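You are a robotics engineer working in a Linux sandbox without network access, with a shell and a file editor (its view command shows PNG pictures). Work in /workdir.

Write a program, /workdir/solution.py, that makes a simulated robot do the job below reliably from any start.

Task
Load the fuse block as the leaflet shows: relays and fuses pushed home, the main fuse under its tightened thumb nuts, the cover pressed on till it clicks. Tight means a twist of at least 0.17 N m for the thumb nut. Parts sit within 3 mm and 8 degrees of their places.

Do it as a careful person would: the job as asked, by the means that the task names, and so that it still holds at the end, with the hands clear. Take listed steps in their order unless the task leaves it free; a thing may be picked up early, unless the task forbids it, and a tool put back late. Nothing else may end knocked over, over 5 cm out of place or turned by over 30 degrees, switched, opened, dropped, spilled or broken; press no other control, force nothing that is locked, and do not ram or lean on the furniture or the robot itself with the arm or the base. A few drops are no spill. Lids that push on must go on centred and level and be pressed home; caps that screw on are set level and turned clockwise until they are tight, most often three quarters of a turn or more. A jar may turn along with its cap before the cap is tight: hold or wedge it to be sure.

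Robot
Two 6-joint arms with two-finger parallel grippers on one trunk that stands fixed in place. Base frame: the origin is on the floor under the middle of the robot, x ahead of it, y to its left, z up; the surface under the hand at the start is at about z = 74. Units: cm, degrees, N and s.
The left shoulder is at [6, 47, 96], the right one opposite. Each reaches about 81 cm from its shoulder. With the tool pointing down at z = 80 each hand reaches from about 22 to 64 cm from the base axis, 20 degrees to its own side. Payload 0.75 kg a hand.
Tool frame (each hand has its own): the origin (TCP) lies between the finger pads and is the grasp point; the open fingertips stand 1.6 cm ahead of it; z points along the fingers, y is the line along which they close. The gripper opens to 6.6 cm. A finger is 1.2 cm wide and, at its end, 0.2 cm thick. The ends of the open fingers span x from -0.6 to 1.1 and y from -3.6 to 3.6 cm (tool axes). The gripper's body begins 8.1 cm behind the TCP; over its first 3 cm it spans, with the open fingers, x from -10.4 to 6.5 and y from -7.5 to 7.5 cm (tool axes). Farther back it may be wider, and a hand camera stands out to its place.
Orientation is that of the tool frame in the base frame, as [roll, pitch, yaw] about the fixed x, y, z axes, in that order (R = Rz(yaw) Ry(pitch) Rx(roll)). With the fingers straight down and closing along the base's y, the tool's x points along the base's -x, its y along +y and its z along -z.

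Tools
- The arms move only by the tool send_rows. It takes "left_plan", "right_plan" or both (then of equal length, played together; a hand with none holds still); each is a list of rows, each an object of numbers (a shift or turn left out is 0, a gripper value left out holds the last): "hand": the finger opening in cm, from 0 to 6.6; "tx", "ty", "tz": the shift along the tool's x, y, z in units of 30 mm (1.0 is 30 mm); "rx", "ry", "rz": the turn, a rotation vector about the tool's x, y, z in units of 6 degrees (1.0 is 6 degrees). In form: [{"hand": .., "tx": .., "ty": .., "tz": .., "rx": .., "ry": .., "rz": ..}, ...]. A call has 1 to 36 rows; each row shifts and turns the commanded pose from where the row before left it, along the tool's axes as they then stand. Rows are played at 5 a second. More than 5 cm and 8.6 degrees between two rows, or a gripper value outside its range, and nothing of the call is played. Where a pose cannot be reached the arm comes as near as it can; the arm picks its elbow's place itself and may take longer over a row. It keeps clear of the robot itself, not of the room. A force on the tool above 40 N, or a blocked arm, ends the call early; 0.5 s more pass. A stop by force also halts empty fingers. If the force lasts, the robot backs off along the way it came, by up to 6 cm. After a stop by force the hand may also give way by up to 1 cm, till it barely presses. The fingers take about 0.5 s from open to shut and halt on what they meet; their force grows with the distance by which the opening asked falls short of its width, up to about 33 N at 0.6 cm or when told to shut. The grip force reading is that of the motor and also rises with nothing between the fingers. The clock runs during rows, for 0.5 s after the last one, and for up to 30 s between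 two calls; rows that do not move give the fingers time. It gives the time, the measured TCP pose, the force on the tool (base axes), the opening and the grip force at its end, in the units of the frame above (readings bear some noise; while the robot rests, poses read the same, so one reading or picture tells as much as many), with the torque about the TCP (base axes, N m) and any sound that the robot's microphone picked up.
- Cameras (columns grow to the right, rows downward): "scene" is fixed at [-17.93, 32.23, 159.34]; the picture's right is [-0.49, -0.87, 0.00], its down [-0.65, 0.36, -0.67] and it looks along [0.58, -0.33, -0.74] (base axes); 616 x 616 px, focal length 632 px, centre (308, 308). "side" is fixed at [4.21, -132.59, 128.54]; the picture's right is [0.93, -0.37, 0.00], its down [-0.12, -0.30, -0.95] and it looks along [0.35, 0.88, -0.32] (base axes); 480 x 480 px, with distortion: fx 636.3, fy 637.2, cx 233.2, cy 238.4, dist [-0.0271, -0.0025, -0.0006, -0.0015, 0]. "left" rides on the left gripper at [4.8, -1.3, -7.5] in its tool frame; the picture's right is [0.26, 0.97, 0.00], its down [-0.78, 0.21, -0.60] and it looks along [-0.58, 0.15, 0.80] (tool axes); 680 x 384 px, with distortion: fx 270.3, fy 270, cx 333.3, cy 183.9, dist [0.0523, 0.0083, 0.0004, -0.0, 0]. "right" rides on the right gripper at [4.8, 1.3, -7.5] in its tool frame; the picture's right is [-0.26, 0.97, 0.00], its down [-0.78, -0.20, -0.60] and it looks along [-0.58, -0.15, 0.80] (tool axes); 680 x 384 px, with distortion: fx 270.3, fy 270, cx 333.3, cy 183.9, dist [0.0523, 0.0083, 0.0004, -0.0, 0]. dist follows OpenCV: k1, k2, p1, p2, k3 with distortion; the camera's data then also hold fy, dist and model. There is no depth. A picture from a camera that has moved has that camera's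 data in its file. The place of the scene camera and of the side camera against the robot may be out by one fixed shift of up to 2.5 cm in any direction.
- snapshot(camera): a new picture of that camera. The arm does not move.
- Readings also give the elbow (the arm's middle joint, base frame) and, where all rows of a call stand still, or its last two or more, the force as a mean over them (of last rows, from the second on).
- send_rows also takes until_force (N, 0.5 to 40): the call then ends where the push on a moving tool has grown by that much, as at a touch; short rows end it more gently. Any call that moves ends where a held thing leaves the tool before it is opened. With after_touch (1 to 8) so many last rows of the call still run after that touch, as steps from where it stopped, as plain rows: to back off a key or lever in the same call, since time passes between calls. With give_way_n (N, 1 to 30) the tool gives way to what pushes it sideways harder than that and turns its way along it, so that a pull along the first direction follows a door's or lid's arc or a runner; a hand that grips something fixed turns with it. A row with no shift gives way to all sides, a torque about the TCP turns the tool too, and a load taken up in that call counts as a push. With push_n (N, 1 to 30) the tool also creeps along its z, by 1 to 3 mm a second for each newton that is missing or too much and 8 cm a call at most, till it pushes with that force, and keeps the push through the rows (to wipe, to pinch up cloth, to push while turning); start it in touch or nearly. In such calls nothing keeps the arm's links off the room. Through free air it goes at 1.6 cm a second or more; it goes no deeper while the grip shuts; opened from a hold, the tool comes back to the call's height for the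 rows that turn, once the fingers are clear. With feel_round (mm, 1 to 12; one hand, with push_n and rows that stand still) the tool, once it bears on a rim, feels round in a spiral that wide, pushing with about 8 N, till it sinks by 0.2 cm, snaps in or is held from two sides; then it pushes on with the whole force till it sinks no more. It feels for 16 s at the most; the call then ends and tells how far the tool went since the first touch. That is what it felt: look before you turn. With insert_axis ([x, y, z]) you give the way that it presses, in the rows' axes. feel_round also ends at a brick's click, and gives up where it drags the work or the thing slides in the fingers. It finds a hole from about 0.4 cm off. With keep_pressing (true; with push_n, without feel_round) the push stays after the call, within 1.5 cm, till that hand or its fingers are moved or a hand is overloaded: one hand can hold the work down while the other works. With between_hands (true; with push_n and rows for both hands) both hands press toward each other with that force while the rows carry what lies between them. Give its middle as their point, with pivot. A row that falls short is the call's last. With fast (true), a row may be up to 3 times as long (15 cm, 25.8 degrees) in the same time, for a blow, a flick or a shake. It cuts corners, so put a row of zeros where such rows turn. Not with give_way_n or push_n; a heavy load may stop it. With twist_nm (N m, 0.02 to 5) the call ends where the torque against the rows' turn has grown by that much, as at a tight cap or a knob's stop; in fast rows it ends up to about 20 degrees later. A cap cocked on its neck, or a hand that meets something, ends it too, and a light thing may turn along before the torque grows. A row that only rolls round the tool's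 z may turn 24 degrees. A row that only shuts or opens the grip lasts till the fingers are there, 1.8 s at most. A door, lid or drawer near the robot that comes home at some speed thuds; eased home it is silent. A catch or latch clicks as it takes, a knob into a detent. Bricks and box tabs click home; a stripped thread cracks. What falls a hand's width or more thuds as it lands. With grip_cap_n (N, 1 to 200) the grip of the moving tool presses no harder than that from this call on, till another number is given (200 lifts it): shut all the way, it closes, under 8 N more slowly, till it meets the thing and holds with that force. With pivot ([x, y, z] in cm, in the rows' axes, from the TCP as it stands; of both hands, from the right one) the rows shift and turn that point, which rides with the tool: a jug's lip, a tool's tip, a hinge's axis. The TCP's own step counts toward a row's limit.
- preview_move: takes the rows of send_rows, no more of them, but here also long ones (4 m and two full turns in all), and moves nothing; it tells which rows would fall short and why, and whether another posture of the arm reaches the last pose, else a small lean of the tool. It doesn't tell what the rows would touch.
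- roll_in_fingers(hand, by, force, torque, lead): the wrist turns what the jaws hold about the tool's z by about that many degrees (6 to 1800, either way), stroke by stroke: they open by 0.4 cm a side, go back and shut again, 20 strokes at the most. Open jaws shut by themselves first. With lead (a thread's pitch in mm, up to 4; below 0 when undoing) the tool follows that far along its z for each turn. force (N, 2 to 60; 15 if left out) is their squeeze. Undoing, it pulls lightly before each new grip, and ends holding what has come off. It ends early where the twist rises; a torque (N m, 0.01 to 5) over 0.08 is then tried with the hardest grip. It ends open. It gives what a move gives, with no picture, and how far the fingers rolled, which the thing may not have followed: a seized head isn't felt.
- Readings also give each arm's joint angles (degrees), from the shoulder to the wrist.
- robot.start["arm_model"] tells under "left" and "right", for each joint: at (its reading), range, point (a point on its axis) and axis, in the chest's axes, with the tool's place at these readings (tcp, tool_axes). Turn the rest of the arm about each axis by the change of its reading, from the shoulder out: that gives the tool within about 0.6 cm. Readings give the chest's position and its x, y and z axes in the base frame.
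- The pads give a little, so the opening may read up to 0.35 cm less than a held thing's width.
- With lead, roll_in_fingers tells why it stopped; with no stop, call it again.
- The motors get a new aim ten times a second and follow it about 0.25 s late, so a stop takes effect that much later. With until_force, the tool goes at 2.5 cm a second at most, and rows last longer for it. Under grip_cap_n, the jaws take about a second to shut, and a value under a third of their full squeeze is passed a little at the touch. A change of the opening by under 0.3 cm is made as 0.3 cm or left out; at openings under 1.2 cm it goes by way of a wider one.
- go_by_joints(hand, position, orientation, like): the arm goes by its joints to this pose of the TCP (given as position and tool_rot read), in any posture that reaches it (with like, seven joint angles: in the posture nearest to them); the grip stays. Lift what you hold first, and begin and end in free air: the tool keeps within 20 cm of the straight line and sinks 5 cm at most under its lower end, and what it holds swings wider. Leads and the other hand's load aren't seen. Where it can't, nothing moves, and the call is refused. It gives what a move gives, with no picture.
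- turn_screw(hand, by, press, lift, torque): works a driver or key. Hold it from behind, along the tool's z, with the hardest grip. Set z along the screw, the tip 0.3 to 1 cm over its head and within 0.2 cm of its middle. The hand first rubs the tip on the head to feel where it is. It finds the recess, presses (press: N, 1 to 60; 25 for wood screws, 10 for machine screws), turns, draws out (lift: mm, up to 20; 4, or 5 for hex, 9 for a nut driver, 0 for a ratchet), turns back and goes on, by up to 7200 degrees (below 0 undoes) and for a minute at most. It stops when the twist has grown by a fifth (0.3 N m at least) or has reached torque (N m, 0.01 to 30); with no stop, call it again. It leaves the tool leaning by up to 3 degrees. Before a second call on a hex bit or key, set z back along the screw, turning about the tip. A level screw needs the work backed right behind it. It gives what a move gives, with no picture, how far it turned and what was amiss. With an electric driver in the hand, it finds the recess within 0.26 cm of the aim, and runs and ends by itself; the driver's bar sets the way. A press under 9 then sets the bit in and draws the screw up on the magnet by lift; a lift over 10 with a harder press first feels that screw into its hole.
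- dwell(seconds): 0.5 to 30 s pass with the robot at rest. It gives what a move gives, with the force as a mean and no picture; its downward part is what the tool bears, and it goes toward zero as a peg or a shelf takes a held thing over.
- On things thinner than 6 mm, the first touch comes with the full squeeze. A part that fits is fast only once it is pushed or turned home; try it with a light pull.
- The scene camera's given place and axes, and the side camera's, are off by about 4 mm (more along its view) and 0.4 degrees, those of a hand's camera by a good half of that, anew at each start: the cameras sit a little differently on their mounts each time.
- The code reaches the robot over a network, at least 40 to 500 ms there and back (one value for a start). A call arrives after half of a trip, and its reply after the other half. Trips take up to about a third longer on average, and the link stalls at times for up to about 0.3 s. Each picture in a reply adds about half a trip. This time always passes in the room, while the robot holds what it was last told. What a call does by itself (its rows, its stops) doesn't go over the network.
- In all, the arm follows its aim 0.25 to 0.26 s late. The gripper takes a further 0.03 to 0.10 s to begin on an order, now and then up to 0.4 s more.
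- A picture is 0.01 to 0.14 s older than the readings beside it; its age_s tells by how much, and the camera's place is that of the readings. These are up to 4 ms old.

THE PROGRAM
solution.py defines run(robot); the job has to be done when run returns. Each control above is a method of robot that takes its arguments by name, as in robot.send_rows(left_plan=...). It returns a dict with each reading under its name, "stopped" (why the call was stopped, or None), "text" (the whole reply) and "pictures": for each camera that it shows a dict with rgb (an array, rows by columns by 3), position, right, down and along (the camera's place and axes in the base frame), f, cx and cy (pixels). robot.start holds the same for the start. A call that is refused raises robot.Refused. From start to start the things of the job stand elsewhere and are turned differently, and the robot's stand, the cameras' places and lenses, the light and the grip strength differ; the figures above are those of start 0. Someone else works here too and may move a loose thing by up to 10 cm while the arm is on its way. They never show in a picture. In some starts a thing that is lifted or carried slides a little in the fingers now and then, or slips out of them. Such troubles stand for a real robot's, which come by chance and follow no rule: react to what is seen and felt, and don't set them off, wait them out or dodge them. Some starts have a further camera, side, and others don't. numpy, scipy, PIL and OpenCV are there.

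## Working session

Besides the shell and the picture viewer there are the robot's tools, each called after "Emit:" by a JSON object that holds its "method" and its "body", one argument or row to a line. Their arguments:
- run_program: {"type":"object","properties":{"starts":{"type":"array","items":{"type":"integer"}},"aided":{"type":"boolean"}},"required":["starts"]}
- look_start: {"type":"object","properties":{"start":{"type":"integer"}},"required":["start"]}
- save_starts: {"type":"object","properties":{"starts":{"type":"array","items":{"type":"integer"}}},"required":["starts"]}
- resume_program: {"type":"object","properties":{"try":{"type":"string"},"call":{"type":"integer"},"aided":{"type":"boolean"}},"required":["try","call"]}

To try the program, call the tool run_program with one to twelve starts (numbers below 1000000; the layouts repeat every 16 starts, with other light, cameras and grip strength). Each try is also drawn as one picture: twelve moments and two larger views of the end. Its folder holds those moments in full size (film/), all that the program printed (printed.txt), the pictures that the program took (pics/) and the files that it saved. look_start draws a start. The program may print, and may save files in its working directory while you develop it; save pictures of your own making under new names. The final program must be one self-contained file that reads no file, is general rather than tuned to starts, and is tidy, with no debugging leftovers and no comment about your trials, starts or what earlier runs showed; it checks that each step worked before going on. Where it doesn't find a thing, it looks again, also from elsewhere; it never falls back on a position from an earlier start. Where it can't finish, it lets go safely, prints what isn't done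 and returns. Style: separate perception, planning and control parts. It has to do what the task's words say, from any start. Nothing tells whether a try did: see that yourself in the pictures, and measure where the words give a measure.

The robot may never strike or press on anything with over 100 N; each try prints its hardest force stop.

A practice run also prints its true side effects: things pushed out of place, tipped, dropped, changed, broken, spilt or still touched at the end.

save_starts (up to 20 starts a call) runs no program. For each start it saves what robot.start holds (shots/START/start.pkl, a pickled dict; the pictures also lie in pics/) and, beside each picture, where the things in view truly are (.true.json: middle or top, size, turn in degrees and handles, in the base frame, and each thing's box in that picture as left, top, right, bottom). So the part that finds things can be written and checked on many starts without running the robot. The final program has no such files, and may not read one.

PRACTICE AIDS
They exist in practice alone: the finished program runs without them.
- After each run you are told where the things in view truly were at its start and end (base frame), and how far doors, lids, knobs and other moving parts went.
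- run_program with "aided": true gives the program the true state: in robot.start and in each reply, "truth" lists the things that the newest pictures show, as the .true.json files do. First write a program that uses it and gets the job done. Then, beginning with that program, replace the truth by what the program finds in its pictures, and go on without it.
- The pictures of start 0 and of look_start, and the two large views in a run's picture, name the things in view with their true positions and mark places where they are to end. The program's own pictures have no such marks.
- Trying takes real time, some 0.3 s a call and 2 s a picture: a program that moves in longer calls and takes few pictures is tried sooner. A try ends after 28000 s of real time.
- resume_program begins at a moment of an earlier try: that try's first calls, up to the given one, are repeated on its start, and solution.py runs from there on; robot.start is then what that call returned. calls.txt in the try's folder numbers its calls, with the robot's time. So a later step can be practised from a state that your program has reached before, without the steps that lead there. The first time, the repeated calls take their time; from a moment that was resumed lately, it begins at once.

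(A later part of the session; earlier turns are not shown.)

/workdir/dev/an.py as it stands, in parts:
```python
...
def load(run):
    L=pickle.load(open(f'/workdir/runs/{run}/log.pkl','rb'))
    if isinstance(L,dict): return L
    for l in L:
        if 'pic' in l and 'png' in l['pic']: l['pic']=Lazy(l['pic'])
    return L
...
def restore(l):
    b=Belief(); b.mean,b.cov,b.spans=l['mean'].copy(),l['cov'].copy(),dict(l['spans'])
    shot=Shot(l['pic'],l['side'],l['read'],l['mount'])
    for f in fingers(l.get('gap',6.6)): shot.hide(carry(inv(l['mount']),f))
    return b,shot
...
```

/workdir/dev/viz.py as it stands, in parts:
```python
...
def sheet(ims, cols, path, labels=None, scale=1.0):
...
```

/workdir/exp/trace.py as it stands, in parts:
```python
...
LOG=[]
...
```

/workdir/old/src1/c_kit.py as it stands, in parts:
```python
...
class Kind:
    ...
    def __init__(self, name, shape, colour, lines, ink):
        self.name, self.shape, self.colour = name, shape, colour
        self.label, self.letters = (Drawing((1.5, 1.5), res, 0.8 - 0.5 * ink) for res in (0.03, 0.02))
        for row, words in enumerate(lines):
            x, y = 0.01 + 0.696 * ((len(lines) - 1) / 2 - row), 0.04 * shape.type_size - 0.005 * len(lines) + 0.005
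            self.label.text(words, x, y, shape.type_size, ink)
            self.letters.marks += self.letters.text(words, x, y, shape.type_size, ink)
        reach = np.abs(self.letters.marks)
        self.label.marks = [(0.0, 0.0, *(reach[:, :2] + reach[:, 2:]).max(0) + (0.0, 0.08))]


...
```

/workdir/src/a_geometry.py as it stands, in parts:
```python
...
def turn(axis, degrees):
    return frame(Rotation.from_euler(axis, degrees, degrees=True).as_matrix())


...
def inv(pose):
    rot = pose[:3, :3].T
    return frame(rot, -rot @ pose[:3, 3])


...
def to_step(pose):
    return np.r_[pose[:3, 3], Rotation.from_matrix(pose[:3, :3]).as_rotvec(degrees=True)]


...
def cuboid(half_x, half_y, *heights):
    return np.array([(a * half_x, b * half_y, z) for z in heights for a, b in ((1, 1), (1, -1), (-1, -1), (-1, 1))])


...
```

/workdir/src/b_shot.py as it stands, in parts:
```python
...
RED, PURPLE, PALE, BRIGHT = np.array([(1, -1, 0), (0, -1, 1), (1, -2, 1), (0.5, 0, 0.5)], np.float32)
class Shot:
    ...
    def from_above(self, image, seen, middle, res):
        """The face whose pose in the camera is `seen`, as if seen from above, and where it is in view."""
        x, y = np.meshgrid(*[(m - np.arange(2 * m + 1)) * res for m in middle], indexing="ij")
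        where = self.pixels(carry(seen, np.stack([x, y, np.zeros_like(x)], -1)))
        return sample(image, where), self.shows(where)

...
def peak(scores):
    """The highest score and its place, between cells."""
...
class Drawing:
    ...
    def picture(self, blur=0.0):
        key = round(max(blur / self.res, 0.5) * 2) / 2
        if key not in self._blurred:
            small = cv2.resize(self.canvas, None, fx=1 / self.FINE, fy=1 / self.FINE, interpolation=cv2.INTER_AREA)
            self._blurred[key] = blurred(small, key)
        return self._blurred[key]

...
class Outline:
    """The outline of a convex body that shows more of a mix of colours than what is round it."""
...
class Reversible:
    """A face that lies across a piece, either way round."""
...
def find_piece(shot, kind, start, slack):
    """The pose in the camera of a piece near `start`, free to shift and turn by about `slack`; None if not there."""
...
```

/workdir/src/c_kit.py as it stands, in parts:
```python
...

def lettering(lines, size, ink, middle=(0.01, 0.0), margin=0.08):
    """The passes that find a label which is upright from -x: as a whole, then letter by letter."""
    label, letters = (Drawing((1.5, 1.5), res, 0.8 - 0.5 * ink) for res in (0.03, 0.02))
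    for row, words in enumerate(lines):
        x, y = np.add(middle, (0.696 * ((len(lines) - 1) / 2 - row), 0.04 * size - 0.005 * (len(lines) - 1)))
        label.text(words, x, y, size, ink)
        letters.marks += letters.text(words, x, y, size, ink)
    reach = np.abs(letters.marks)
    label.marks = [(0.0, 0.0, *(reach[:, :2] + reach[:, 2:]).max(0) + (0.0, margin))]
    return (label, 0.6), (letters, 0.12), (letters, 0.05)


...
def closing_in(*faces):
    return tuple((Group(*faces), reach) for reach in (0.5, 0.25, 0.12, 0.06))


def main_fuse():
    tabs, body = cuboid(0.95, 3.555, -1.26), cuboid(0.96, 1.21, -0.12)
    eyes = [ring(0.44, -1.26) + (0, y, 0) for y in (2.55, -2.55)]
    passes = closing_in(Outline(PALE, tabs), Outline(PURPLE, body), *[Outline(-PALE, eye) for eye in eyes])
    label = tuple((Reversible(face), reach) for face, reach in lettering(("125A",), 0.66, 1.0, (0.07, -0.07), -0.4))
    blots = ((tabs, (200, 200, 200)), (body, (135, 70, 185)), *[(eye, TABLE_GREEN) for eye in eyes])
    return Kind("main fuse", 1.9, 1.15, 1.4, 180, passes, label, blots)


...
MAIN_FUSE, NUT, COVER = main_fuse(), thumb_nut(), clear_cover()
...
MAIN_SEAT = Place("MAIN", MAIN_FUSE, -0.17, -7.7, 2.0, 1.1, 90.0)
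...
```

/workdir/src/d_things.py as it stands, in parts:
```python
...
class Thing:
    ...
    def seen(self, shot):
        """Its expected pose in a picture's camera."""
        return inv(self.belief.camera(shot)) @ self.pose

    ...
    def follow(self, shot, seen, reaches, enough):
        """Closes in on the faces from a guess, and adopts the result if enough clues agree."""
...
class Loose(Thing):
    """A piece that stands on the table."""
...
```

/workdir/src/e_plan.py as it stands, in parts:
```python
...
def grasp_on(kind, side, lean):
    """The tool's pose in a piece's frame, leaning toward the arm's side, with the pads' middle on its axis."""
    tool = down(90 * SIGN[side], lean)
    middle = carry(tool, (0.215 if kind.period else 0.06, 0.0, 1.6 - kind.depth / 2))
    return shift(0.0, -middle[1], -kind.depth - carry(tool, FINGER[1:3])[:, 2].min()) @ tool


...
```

View /tmp/a.png

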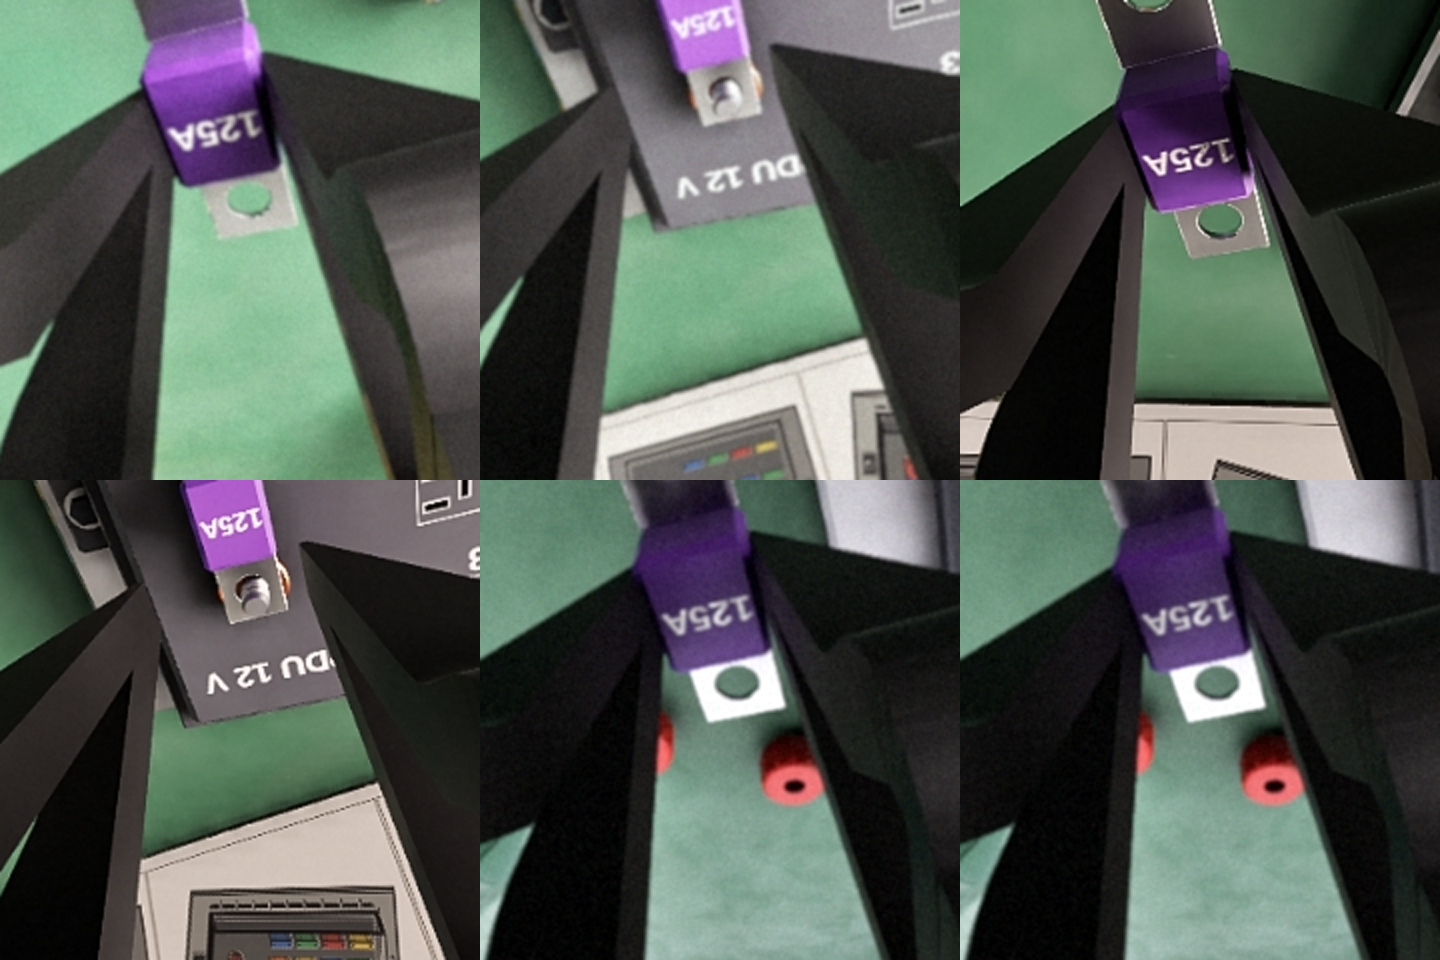

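```bash
cd /workdir && cat > dev/t3.py <<'EOF'
exec(open('/workdir/dev/an.py').read())
ims=[]
for r in ('030_start0','030_start4','030_start12'):
    L=load(r)
    idx=[i for i,l in enumerate(L) if l['tag']=='look' and 'place_main_fuse' in l['where'] and l['where'][-2] in('take','close_in')][-3:-1]
    for i in idx:
        b,shot=restore(L[i]); seen=L[i+1]['seen']
        for a in (90,-90):
            v,_=shot.from_above(shot.rgb,seen@turn('z',a),np.array([100,100]),0.015); ims.append(np.clip(v*200/v[70:130,50:150].max(),0,255).astype(np.uint8))
            f=MAIN_FUSE.close_up[0][0].face
            w,_=shot.from_above(shot.grey,seen@turn('z',a),f.middle,f.res)
            x,y,hx,hy=f.marks[0]; sz=np.round(np.array([hx,hy])/f.res).astype(int); m=f.middle
            pat=f.picture(0.03)[m[0]-sz[0]:m[0]+sz[0]+1,m[1]-sz[1]:m[1]+sz[1]+1]
            s,p=peak(cv2.matchTemplate(w,pat,cv2.TM_CCOEFF_NORMED)); print(r,a,round(s,2),(m-sz-p)*f.res,f.marks)
t=cv2.resize((MAIN_FUSE.close_up[0][0].face.picture()*255).astype(np.uint8),(201,201)); ims=ims[:11]+[np.dstack([t]*3)]
sheet(ims,4,'/tmp/a.png',None,1.6)
EOF
python3 dev/t3.py
```

```text
030_start0 90 0.66 [-0.17  0.36] [(0.0, 0.0, np.float64(0.36700000000000005), np.float64(0.47230000000000005))]
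030_start0 -90 0.95 [ 0.02  0.00] [(0.0, 0.0, np.float64(0.36700000000000005), np.float64(0.47230000000000005))]
030_start0 90 0.67 [-0.17  0.33] [(0.0, 0.0, np.float64(0.36700000000000005), np.float64(0.47230000000000005))]
030_start0 -90 0.9 [ 0.02  0.04] [(0.0, 0.0, np.float64(0.36700000000000005), np.float64(0.47230000000000005))]
030_start4 90 0.95 [ 0.00  0.00] [(0.0, 0.0, np.float64(0.36700000000000005), np.float64(0.47230000000000005))]
030_start4 -90 0.62 [-0.16  0.36] [(0.0, 0.0, np.float64(0.36700000000000005), np.float64(0.47230000000000005))]
030_start4 90 0.87 [ 0.01  0.04] [(0.0, 0.0, np.float64(0.36700000000000005), np.float64(0.47230000000000005))]
030_start4 -90 0.61 [-0.17  0.33] [(0.0, 0.0, np.float64(0.36700000000000005), np.float64(0.47230000000000005))]
030_start12 90 0.95 [ 0.01  0.05] [(0.0, 0.0, np.float64(0.36700000000000005), np.float64(0.47230000000000005))]
030_start12 -90 0.65 [-0.17  0.31] [(0.0, 0.0, np.float64(0.36700000000000005), np.float64(0.47230000000000005))]
030_start12 90 0.94 [ 0.01  0.05] [(0.0, 0.0, np.float64(0.36700000000000005), np.float64(0.47230000000000005))]
030_start12 -90 0.62 [-0.17  0.31] [(0.0, 0.0, np.float64(0.36700000000000005), np.float64(0.47230000000000005))]
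```

View /tmp/a.png

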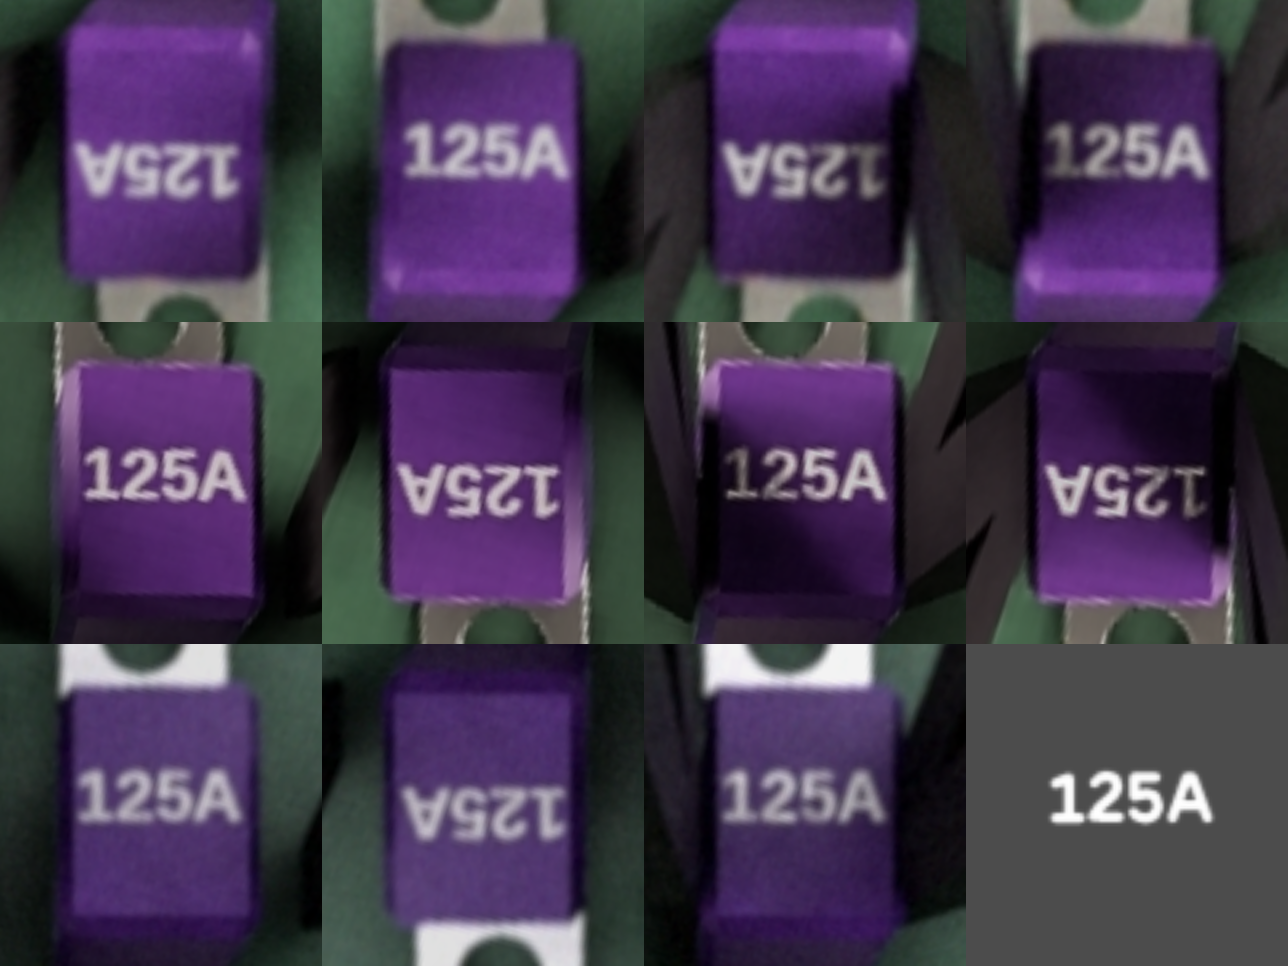

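```bash
cd /workdir && python3 - <<'EOF'
def sub(f,a,b):
    s=open(f).read(); assert s.count(a)==1,(f,a,s.count(a)); open(f,'w').write(s.replace(a,b))
c='src/c_kit.py'
sub(c,'''    tabs, body = cuboid(0.95, 3.555, -1.26), cuboid(0.96, 1.21, -0.12)
''','''    tabs, body = cuboid(0.95, 3.555, -1.26), cuboid(0.96, 1.21, -0.12, -1.2)
''')
sub(c,'''    label = tuple((Reversible(face), reach) for face, reach in lettering(("125A",), 0.66, 1.0, (0.07, -0.07), -0.4))
''','''    label = Reversible(lettering(("125A",), 0.66, 1.0, (0.08, -0.05))[-1][0])
    close_up = closing_in(Outline(PURPLE, body))[:2] + closing_in(Outline(PURPLE, body), label)[2:]
''')
sub(c,'180, passes, label, blots)','180, passes, close_up, blots)')
sub(c,'middle=(0.01, 0.0), margin=0.08)','middle=(0.01, 0.0))')
sub(c,'(0.0, margin))]','(0.0, 0.08))]')
EOF
cat > dev/t3.py <<'EOF'
exec(open('/workdir/dev/an.py').read())
for r in ('030_start0','030_start4','030_start12'):
    L=load(r); print(r)
    idx=[i for i,l in enumerate(L) if l['tag']=='look' and 'place_main_fuse' in l['where']]
    held=inv(grasp_on(MAIN_FUSE,'right',0)); prev=None
    for i in idx:
        l=L[i]; b,shot=restore(l); w=l['where'][-2]; LOG.clear()
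        if w=='close_in' or (w=='take' and L[i+1]['tag']=='follow'):
            t=Loose(b,MAIN_FUSE); old=[x for x in L[i+1:i+8] if x['tag']=='follow' and x['name']=='main fuse']
            if old and 'main fuse' in b.spans:
                t.follow(shot,old[0]['seen'],(0.25,0.12,0.06),1); print(w,'old',old[0]['good'],'new',LOG[-1]['good'],to_step(inv(old[0]['seen'])@LOG[-1]['seen']), 'in tool', to_step(inv(held)@l['mount']@LOG[-1]['seen'])[:3])
        elif w in('take','offset'):
            s=find_piece(shot,MAIN_FUSE,inv(l['mount'])@held,np.array((0.1, 0.15, 0.15, 0.4, 0.5, 1.5))); print(w,LOG[-1]['good'] if LOG else None, LOG[-1]['step'] if LOG else None)
        elif w=='inspect':
            home=L[i+1]['seen']@MAIN_SEAT.top; s=find_piece(shot,MAIN_FUSE,home,np.array((0.3, 0.3, 0.6, 1.0, 1.0, 3.0))); print(w,LOG[-1]['good'] if LOG else None, LOG[-1]['step'] if LOG else None)
EOF
python3 dev/t3.py
```

```text
030_start0
close_in old 93 new 88 [-0.01  0.01  0.05  0.36 -0.82  0.09] in tool [-0.64 -2.21 -8.53]
close_in old 92 new 91 [-0.00 -0.00 -0.02  0.03 -0.28  0.01] in tool [ 0.02 -0.51 -4.71]
close_in old 86 new 86 [-0.01  0.00 -0.01  0.06 -0.38 -0.01] in tool [-0.10 -0.12 -2.29]
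close_in old 76 new 69 [ 0.00  0.00  0.00  0.04  0.21 -0.07] in tool [-0.23  0.01 -0.05]
take old 75 new 67 [-0.00  0.03  0.01 -0.07 -0.09 -0.14] in tool [-0.04  0.10 -0.00]
take 20 [-0.03  0.02 -0.09  0.10 -0.15 -0.90]
offset 19 [-0.04 -0.02 -0.15 -0.06 -0.19 -0.88]
offset 18 [-0.04 -0.05 -0.20 -0.12 -0.28 -0.43]
offset 19 [-0.04 -0.03 -0.15 -0.11 -0.23 -0.97]
offset 18 [-0.03 -0.02 -0.14 -0.15 -0.20 -0.93]
offset 21 [-0.04 -0.05 -0.19 -0.25 -0.26 -0.64]
inspect 22 [-0.26 -0.42 -1.30 -0.16  0.18  0.49]
030_start4
close_in old 90 new 84 [ 0.01  0.03 -0.14  1.11  0.07  0.09] in tool [-0.33 -2.64 -8.92]
close_in old 88 new 84 [ 0.01 -0.00  0.00 -0.04  0.45  0.01] in tool [-0.08 -0.86 -4.75]
close_in old 88 new 82 [ 0.01  0.02 -0.02 -0.08  0.19  0.04] in tool [-0.05 -0.08 -2.31]
close_in old 81 new 76 [ 0.00  0.01  0.00 -0.12 -0.06 -0.05] in tool [-0.19 -0.10  0.01]
take old 69 new 63 [-0.01  0.02 -0.01 -0.09 -0.09 -0.05] in tool [-0.04 -0.12  0.02]
take 15 [-0.04 -0.17 -0.06 -0.18 -0.34 -0.50]
offset 17 [-0.03 -0.12  0.00 -0.05 -0.15 -0.70]
offset 16 [-0.03 -0.16 -0.05 -0.12 -0.19 -1.00]
offset 17 [-0.02 -0.13 -0.01 -0.03 -0.25 -0.55]
offset 16 [-0.02 -0.14 -0.03 -0.16 -0.15 -0.31]
offset 15 [-0.02 -0.15 -0.05 -0.13 -0.11 -0.21]
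inspect 24 [-0.15 -0.34 -0.97 -0.30 -0.95  0.67]
030_start12
close_in old 92 new 89 [ 0.01  0.01 -0.05  0.11  0.11 -0.02] in tool [-0.01 -0.69 -5.01]
close_in old 92 new 86 [ 0.01  0.00 -0.01  0.01  0.27  0.01] in tool [-0.06 -0.13 -2.41]
close_in old 83 new 77 [ 0.01  0.00 -0.01  0.04  0.02 -0.00] in tool [-0.04 -0.04  0.03]
take old 70 new 67 [-0.00 -0.01  0.00  0.01 -0.04  0.02] in tool [-0.01 -0.04  0.09]
take 16 [-0.01 -0.17 -0.11 -0.17  0.21 -0.95]
```

```bash
cd /workdir && sed -i 's/cuboid(0.96, 1.21, -0.12, -1.2)/cuboid(0.96, 1.21, -0.12)/' src/c_kit.py && python3 dev/t3.py | grep -v close_in; sed -i 's/closing_in(Outline(PURPLE, body), label)\[2:\]/closing_in(label)[2:]/' src/c_kit.py && python3 dev/t3.py | grep -v close_in
```

```text
030_start0
take old 75 new 73 [-0.00 -0.00  0.00  0.00 -0.04 -0.01] in tool [-0.04  0.07 -0.01]
take 18 [-0.03  0.04 -0.06 -0.07 -0.06 -1.21]
offset 17 [-0.02  0.04 -0.05 -0.09 -0.06 -1.27]
offset 19 [-0.02  0.05 -0.03 -0.03 -0.11 -0.54]
offset 17 [-0.02  0.04 -0.04 -0.16 -0.03 -0.73]
offset 19 [-0.01  0.06 -0.01 -0.16 -0.11 -0.32]
offset 20 [-0.02  0.04 -0.04 -0.18 -0.11 -0.34]
inspect 27 [-0.01  0.17  0.02 -0.28  0.32  0.67]
030_start4
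take old 69 new 67 [ 0.00  0.00 -0.01 -0.03 -0.05 -0.00] in tool [-0.05 -0.11  0.02]
take 13 [-0.03 -0.11  0.03 -0.10 -0.23 -0.07]
offset 16 [-0.02 -0.08  0.06 -0.10 -0.20 -0.19]
offset 17 [-0.02 -0.08  0.05 -0.08 -0.23 -0.11]
offset 17 [-0.02 -0.08  0.06 -0.10 -0.22 -0.03]
offset 18 [-0.00 -0.06  0.08 -0.16 -0.17  0.02]
offset 18 [-0.00 -0.06  0.09 -0.22 -0.15  0.34]
inspect 28 [-0.06  0.06 -0.29 -0.83  0.04 -0.40]
030_start12
take old 70 new 72 [-0.01 -0.00  0.00 -0.02 -0.02  0.02] in tool [-0.01 -0.05  0.09]
take 18 [ 0.01 -0.09  0.02 -0.18  0.11 -0.51]
030_start0
take old 75 new 73 [-0.00 -0.00  0.00  0.00 -0.04 -0.01] in tool [-0.04  0.07 -0.01]
take 4 [-0.03  0.03 -0.07  0.00 -0.05 -0.50]
offset 4 [-0.03  0.02 -0.07  0.00 -0.05 -0.38]
offset 4 [-0.03  0.02 -0.07  0.00 -0.04 -0.26]
offset 4 [-0.03  0.02 -0.07  0.00 -0.04 -0.26]
offset 4 [-0.03  0.02 -0.07  0.00 -0.04 -0.25]
offset 4 [-0.03  0.02 -0.07  0.00 -0.03 -0.16]
inspect 4 [-0.04  0.02 -0.43  0.00 -0.00  0.75]
030_start4
take old 69 new 67 [ 0.00  0.00 -0.01 -0.03 -0.05 -0.00] in tool [-0.05 -0.11  0.02]
take 4 [-0.03 -0.12  0.00 -0.00 -0.06 -0.45]
offset 4 [-0.03 -0.12  0.00 -0.00 -0.06 -0.43]
offset 4 [-0.03 -0.12  0.00 -0.00 -0.06 -0.41]
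offset 4 [-0.03 -0.12  0.01 -0.00 -0.05 -0.36]
offset 4 [-0.01 -0.11  0.02 -0.00 -0.03 -0.11]
offset 4 [-0.01 -0.11  0.02 -0.00 -0.03 -0.09]
inspect 4 [-0.07  0.01 -0.43  0.00 -0.02  0.06]
030_start12
take old 70 new 72 [-0.01 -0.00  0.00 -0.02 -0.02  0.02] in tool [-0.01 -0.05  0.09]
take 4 [ 0.00 -0.11 -0.01  0.00 -0.03  0.01]
```

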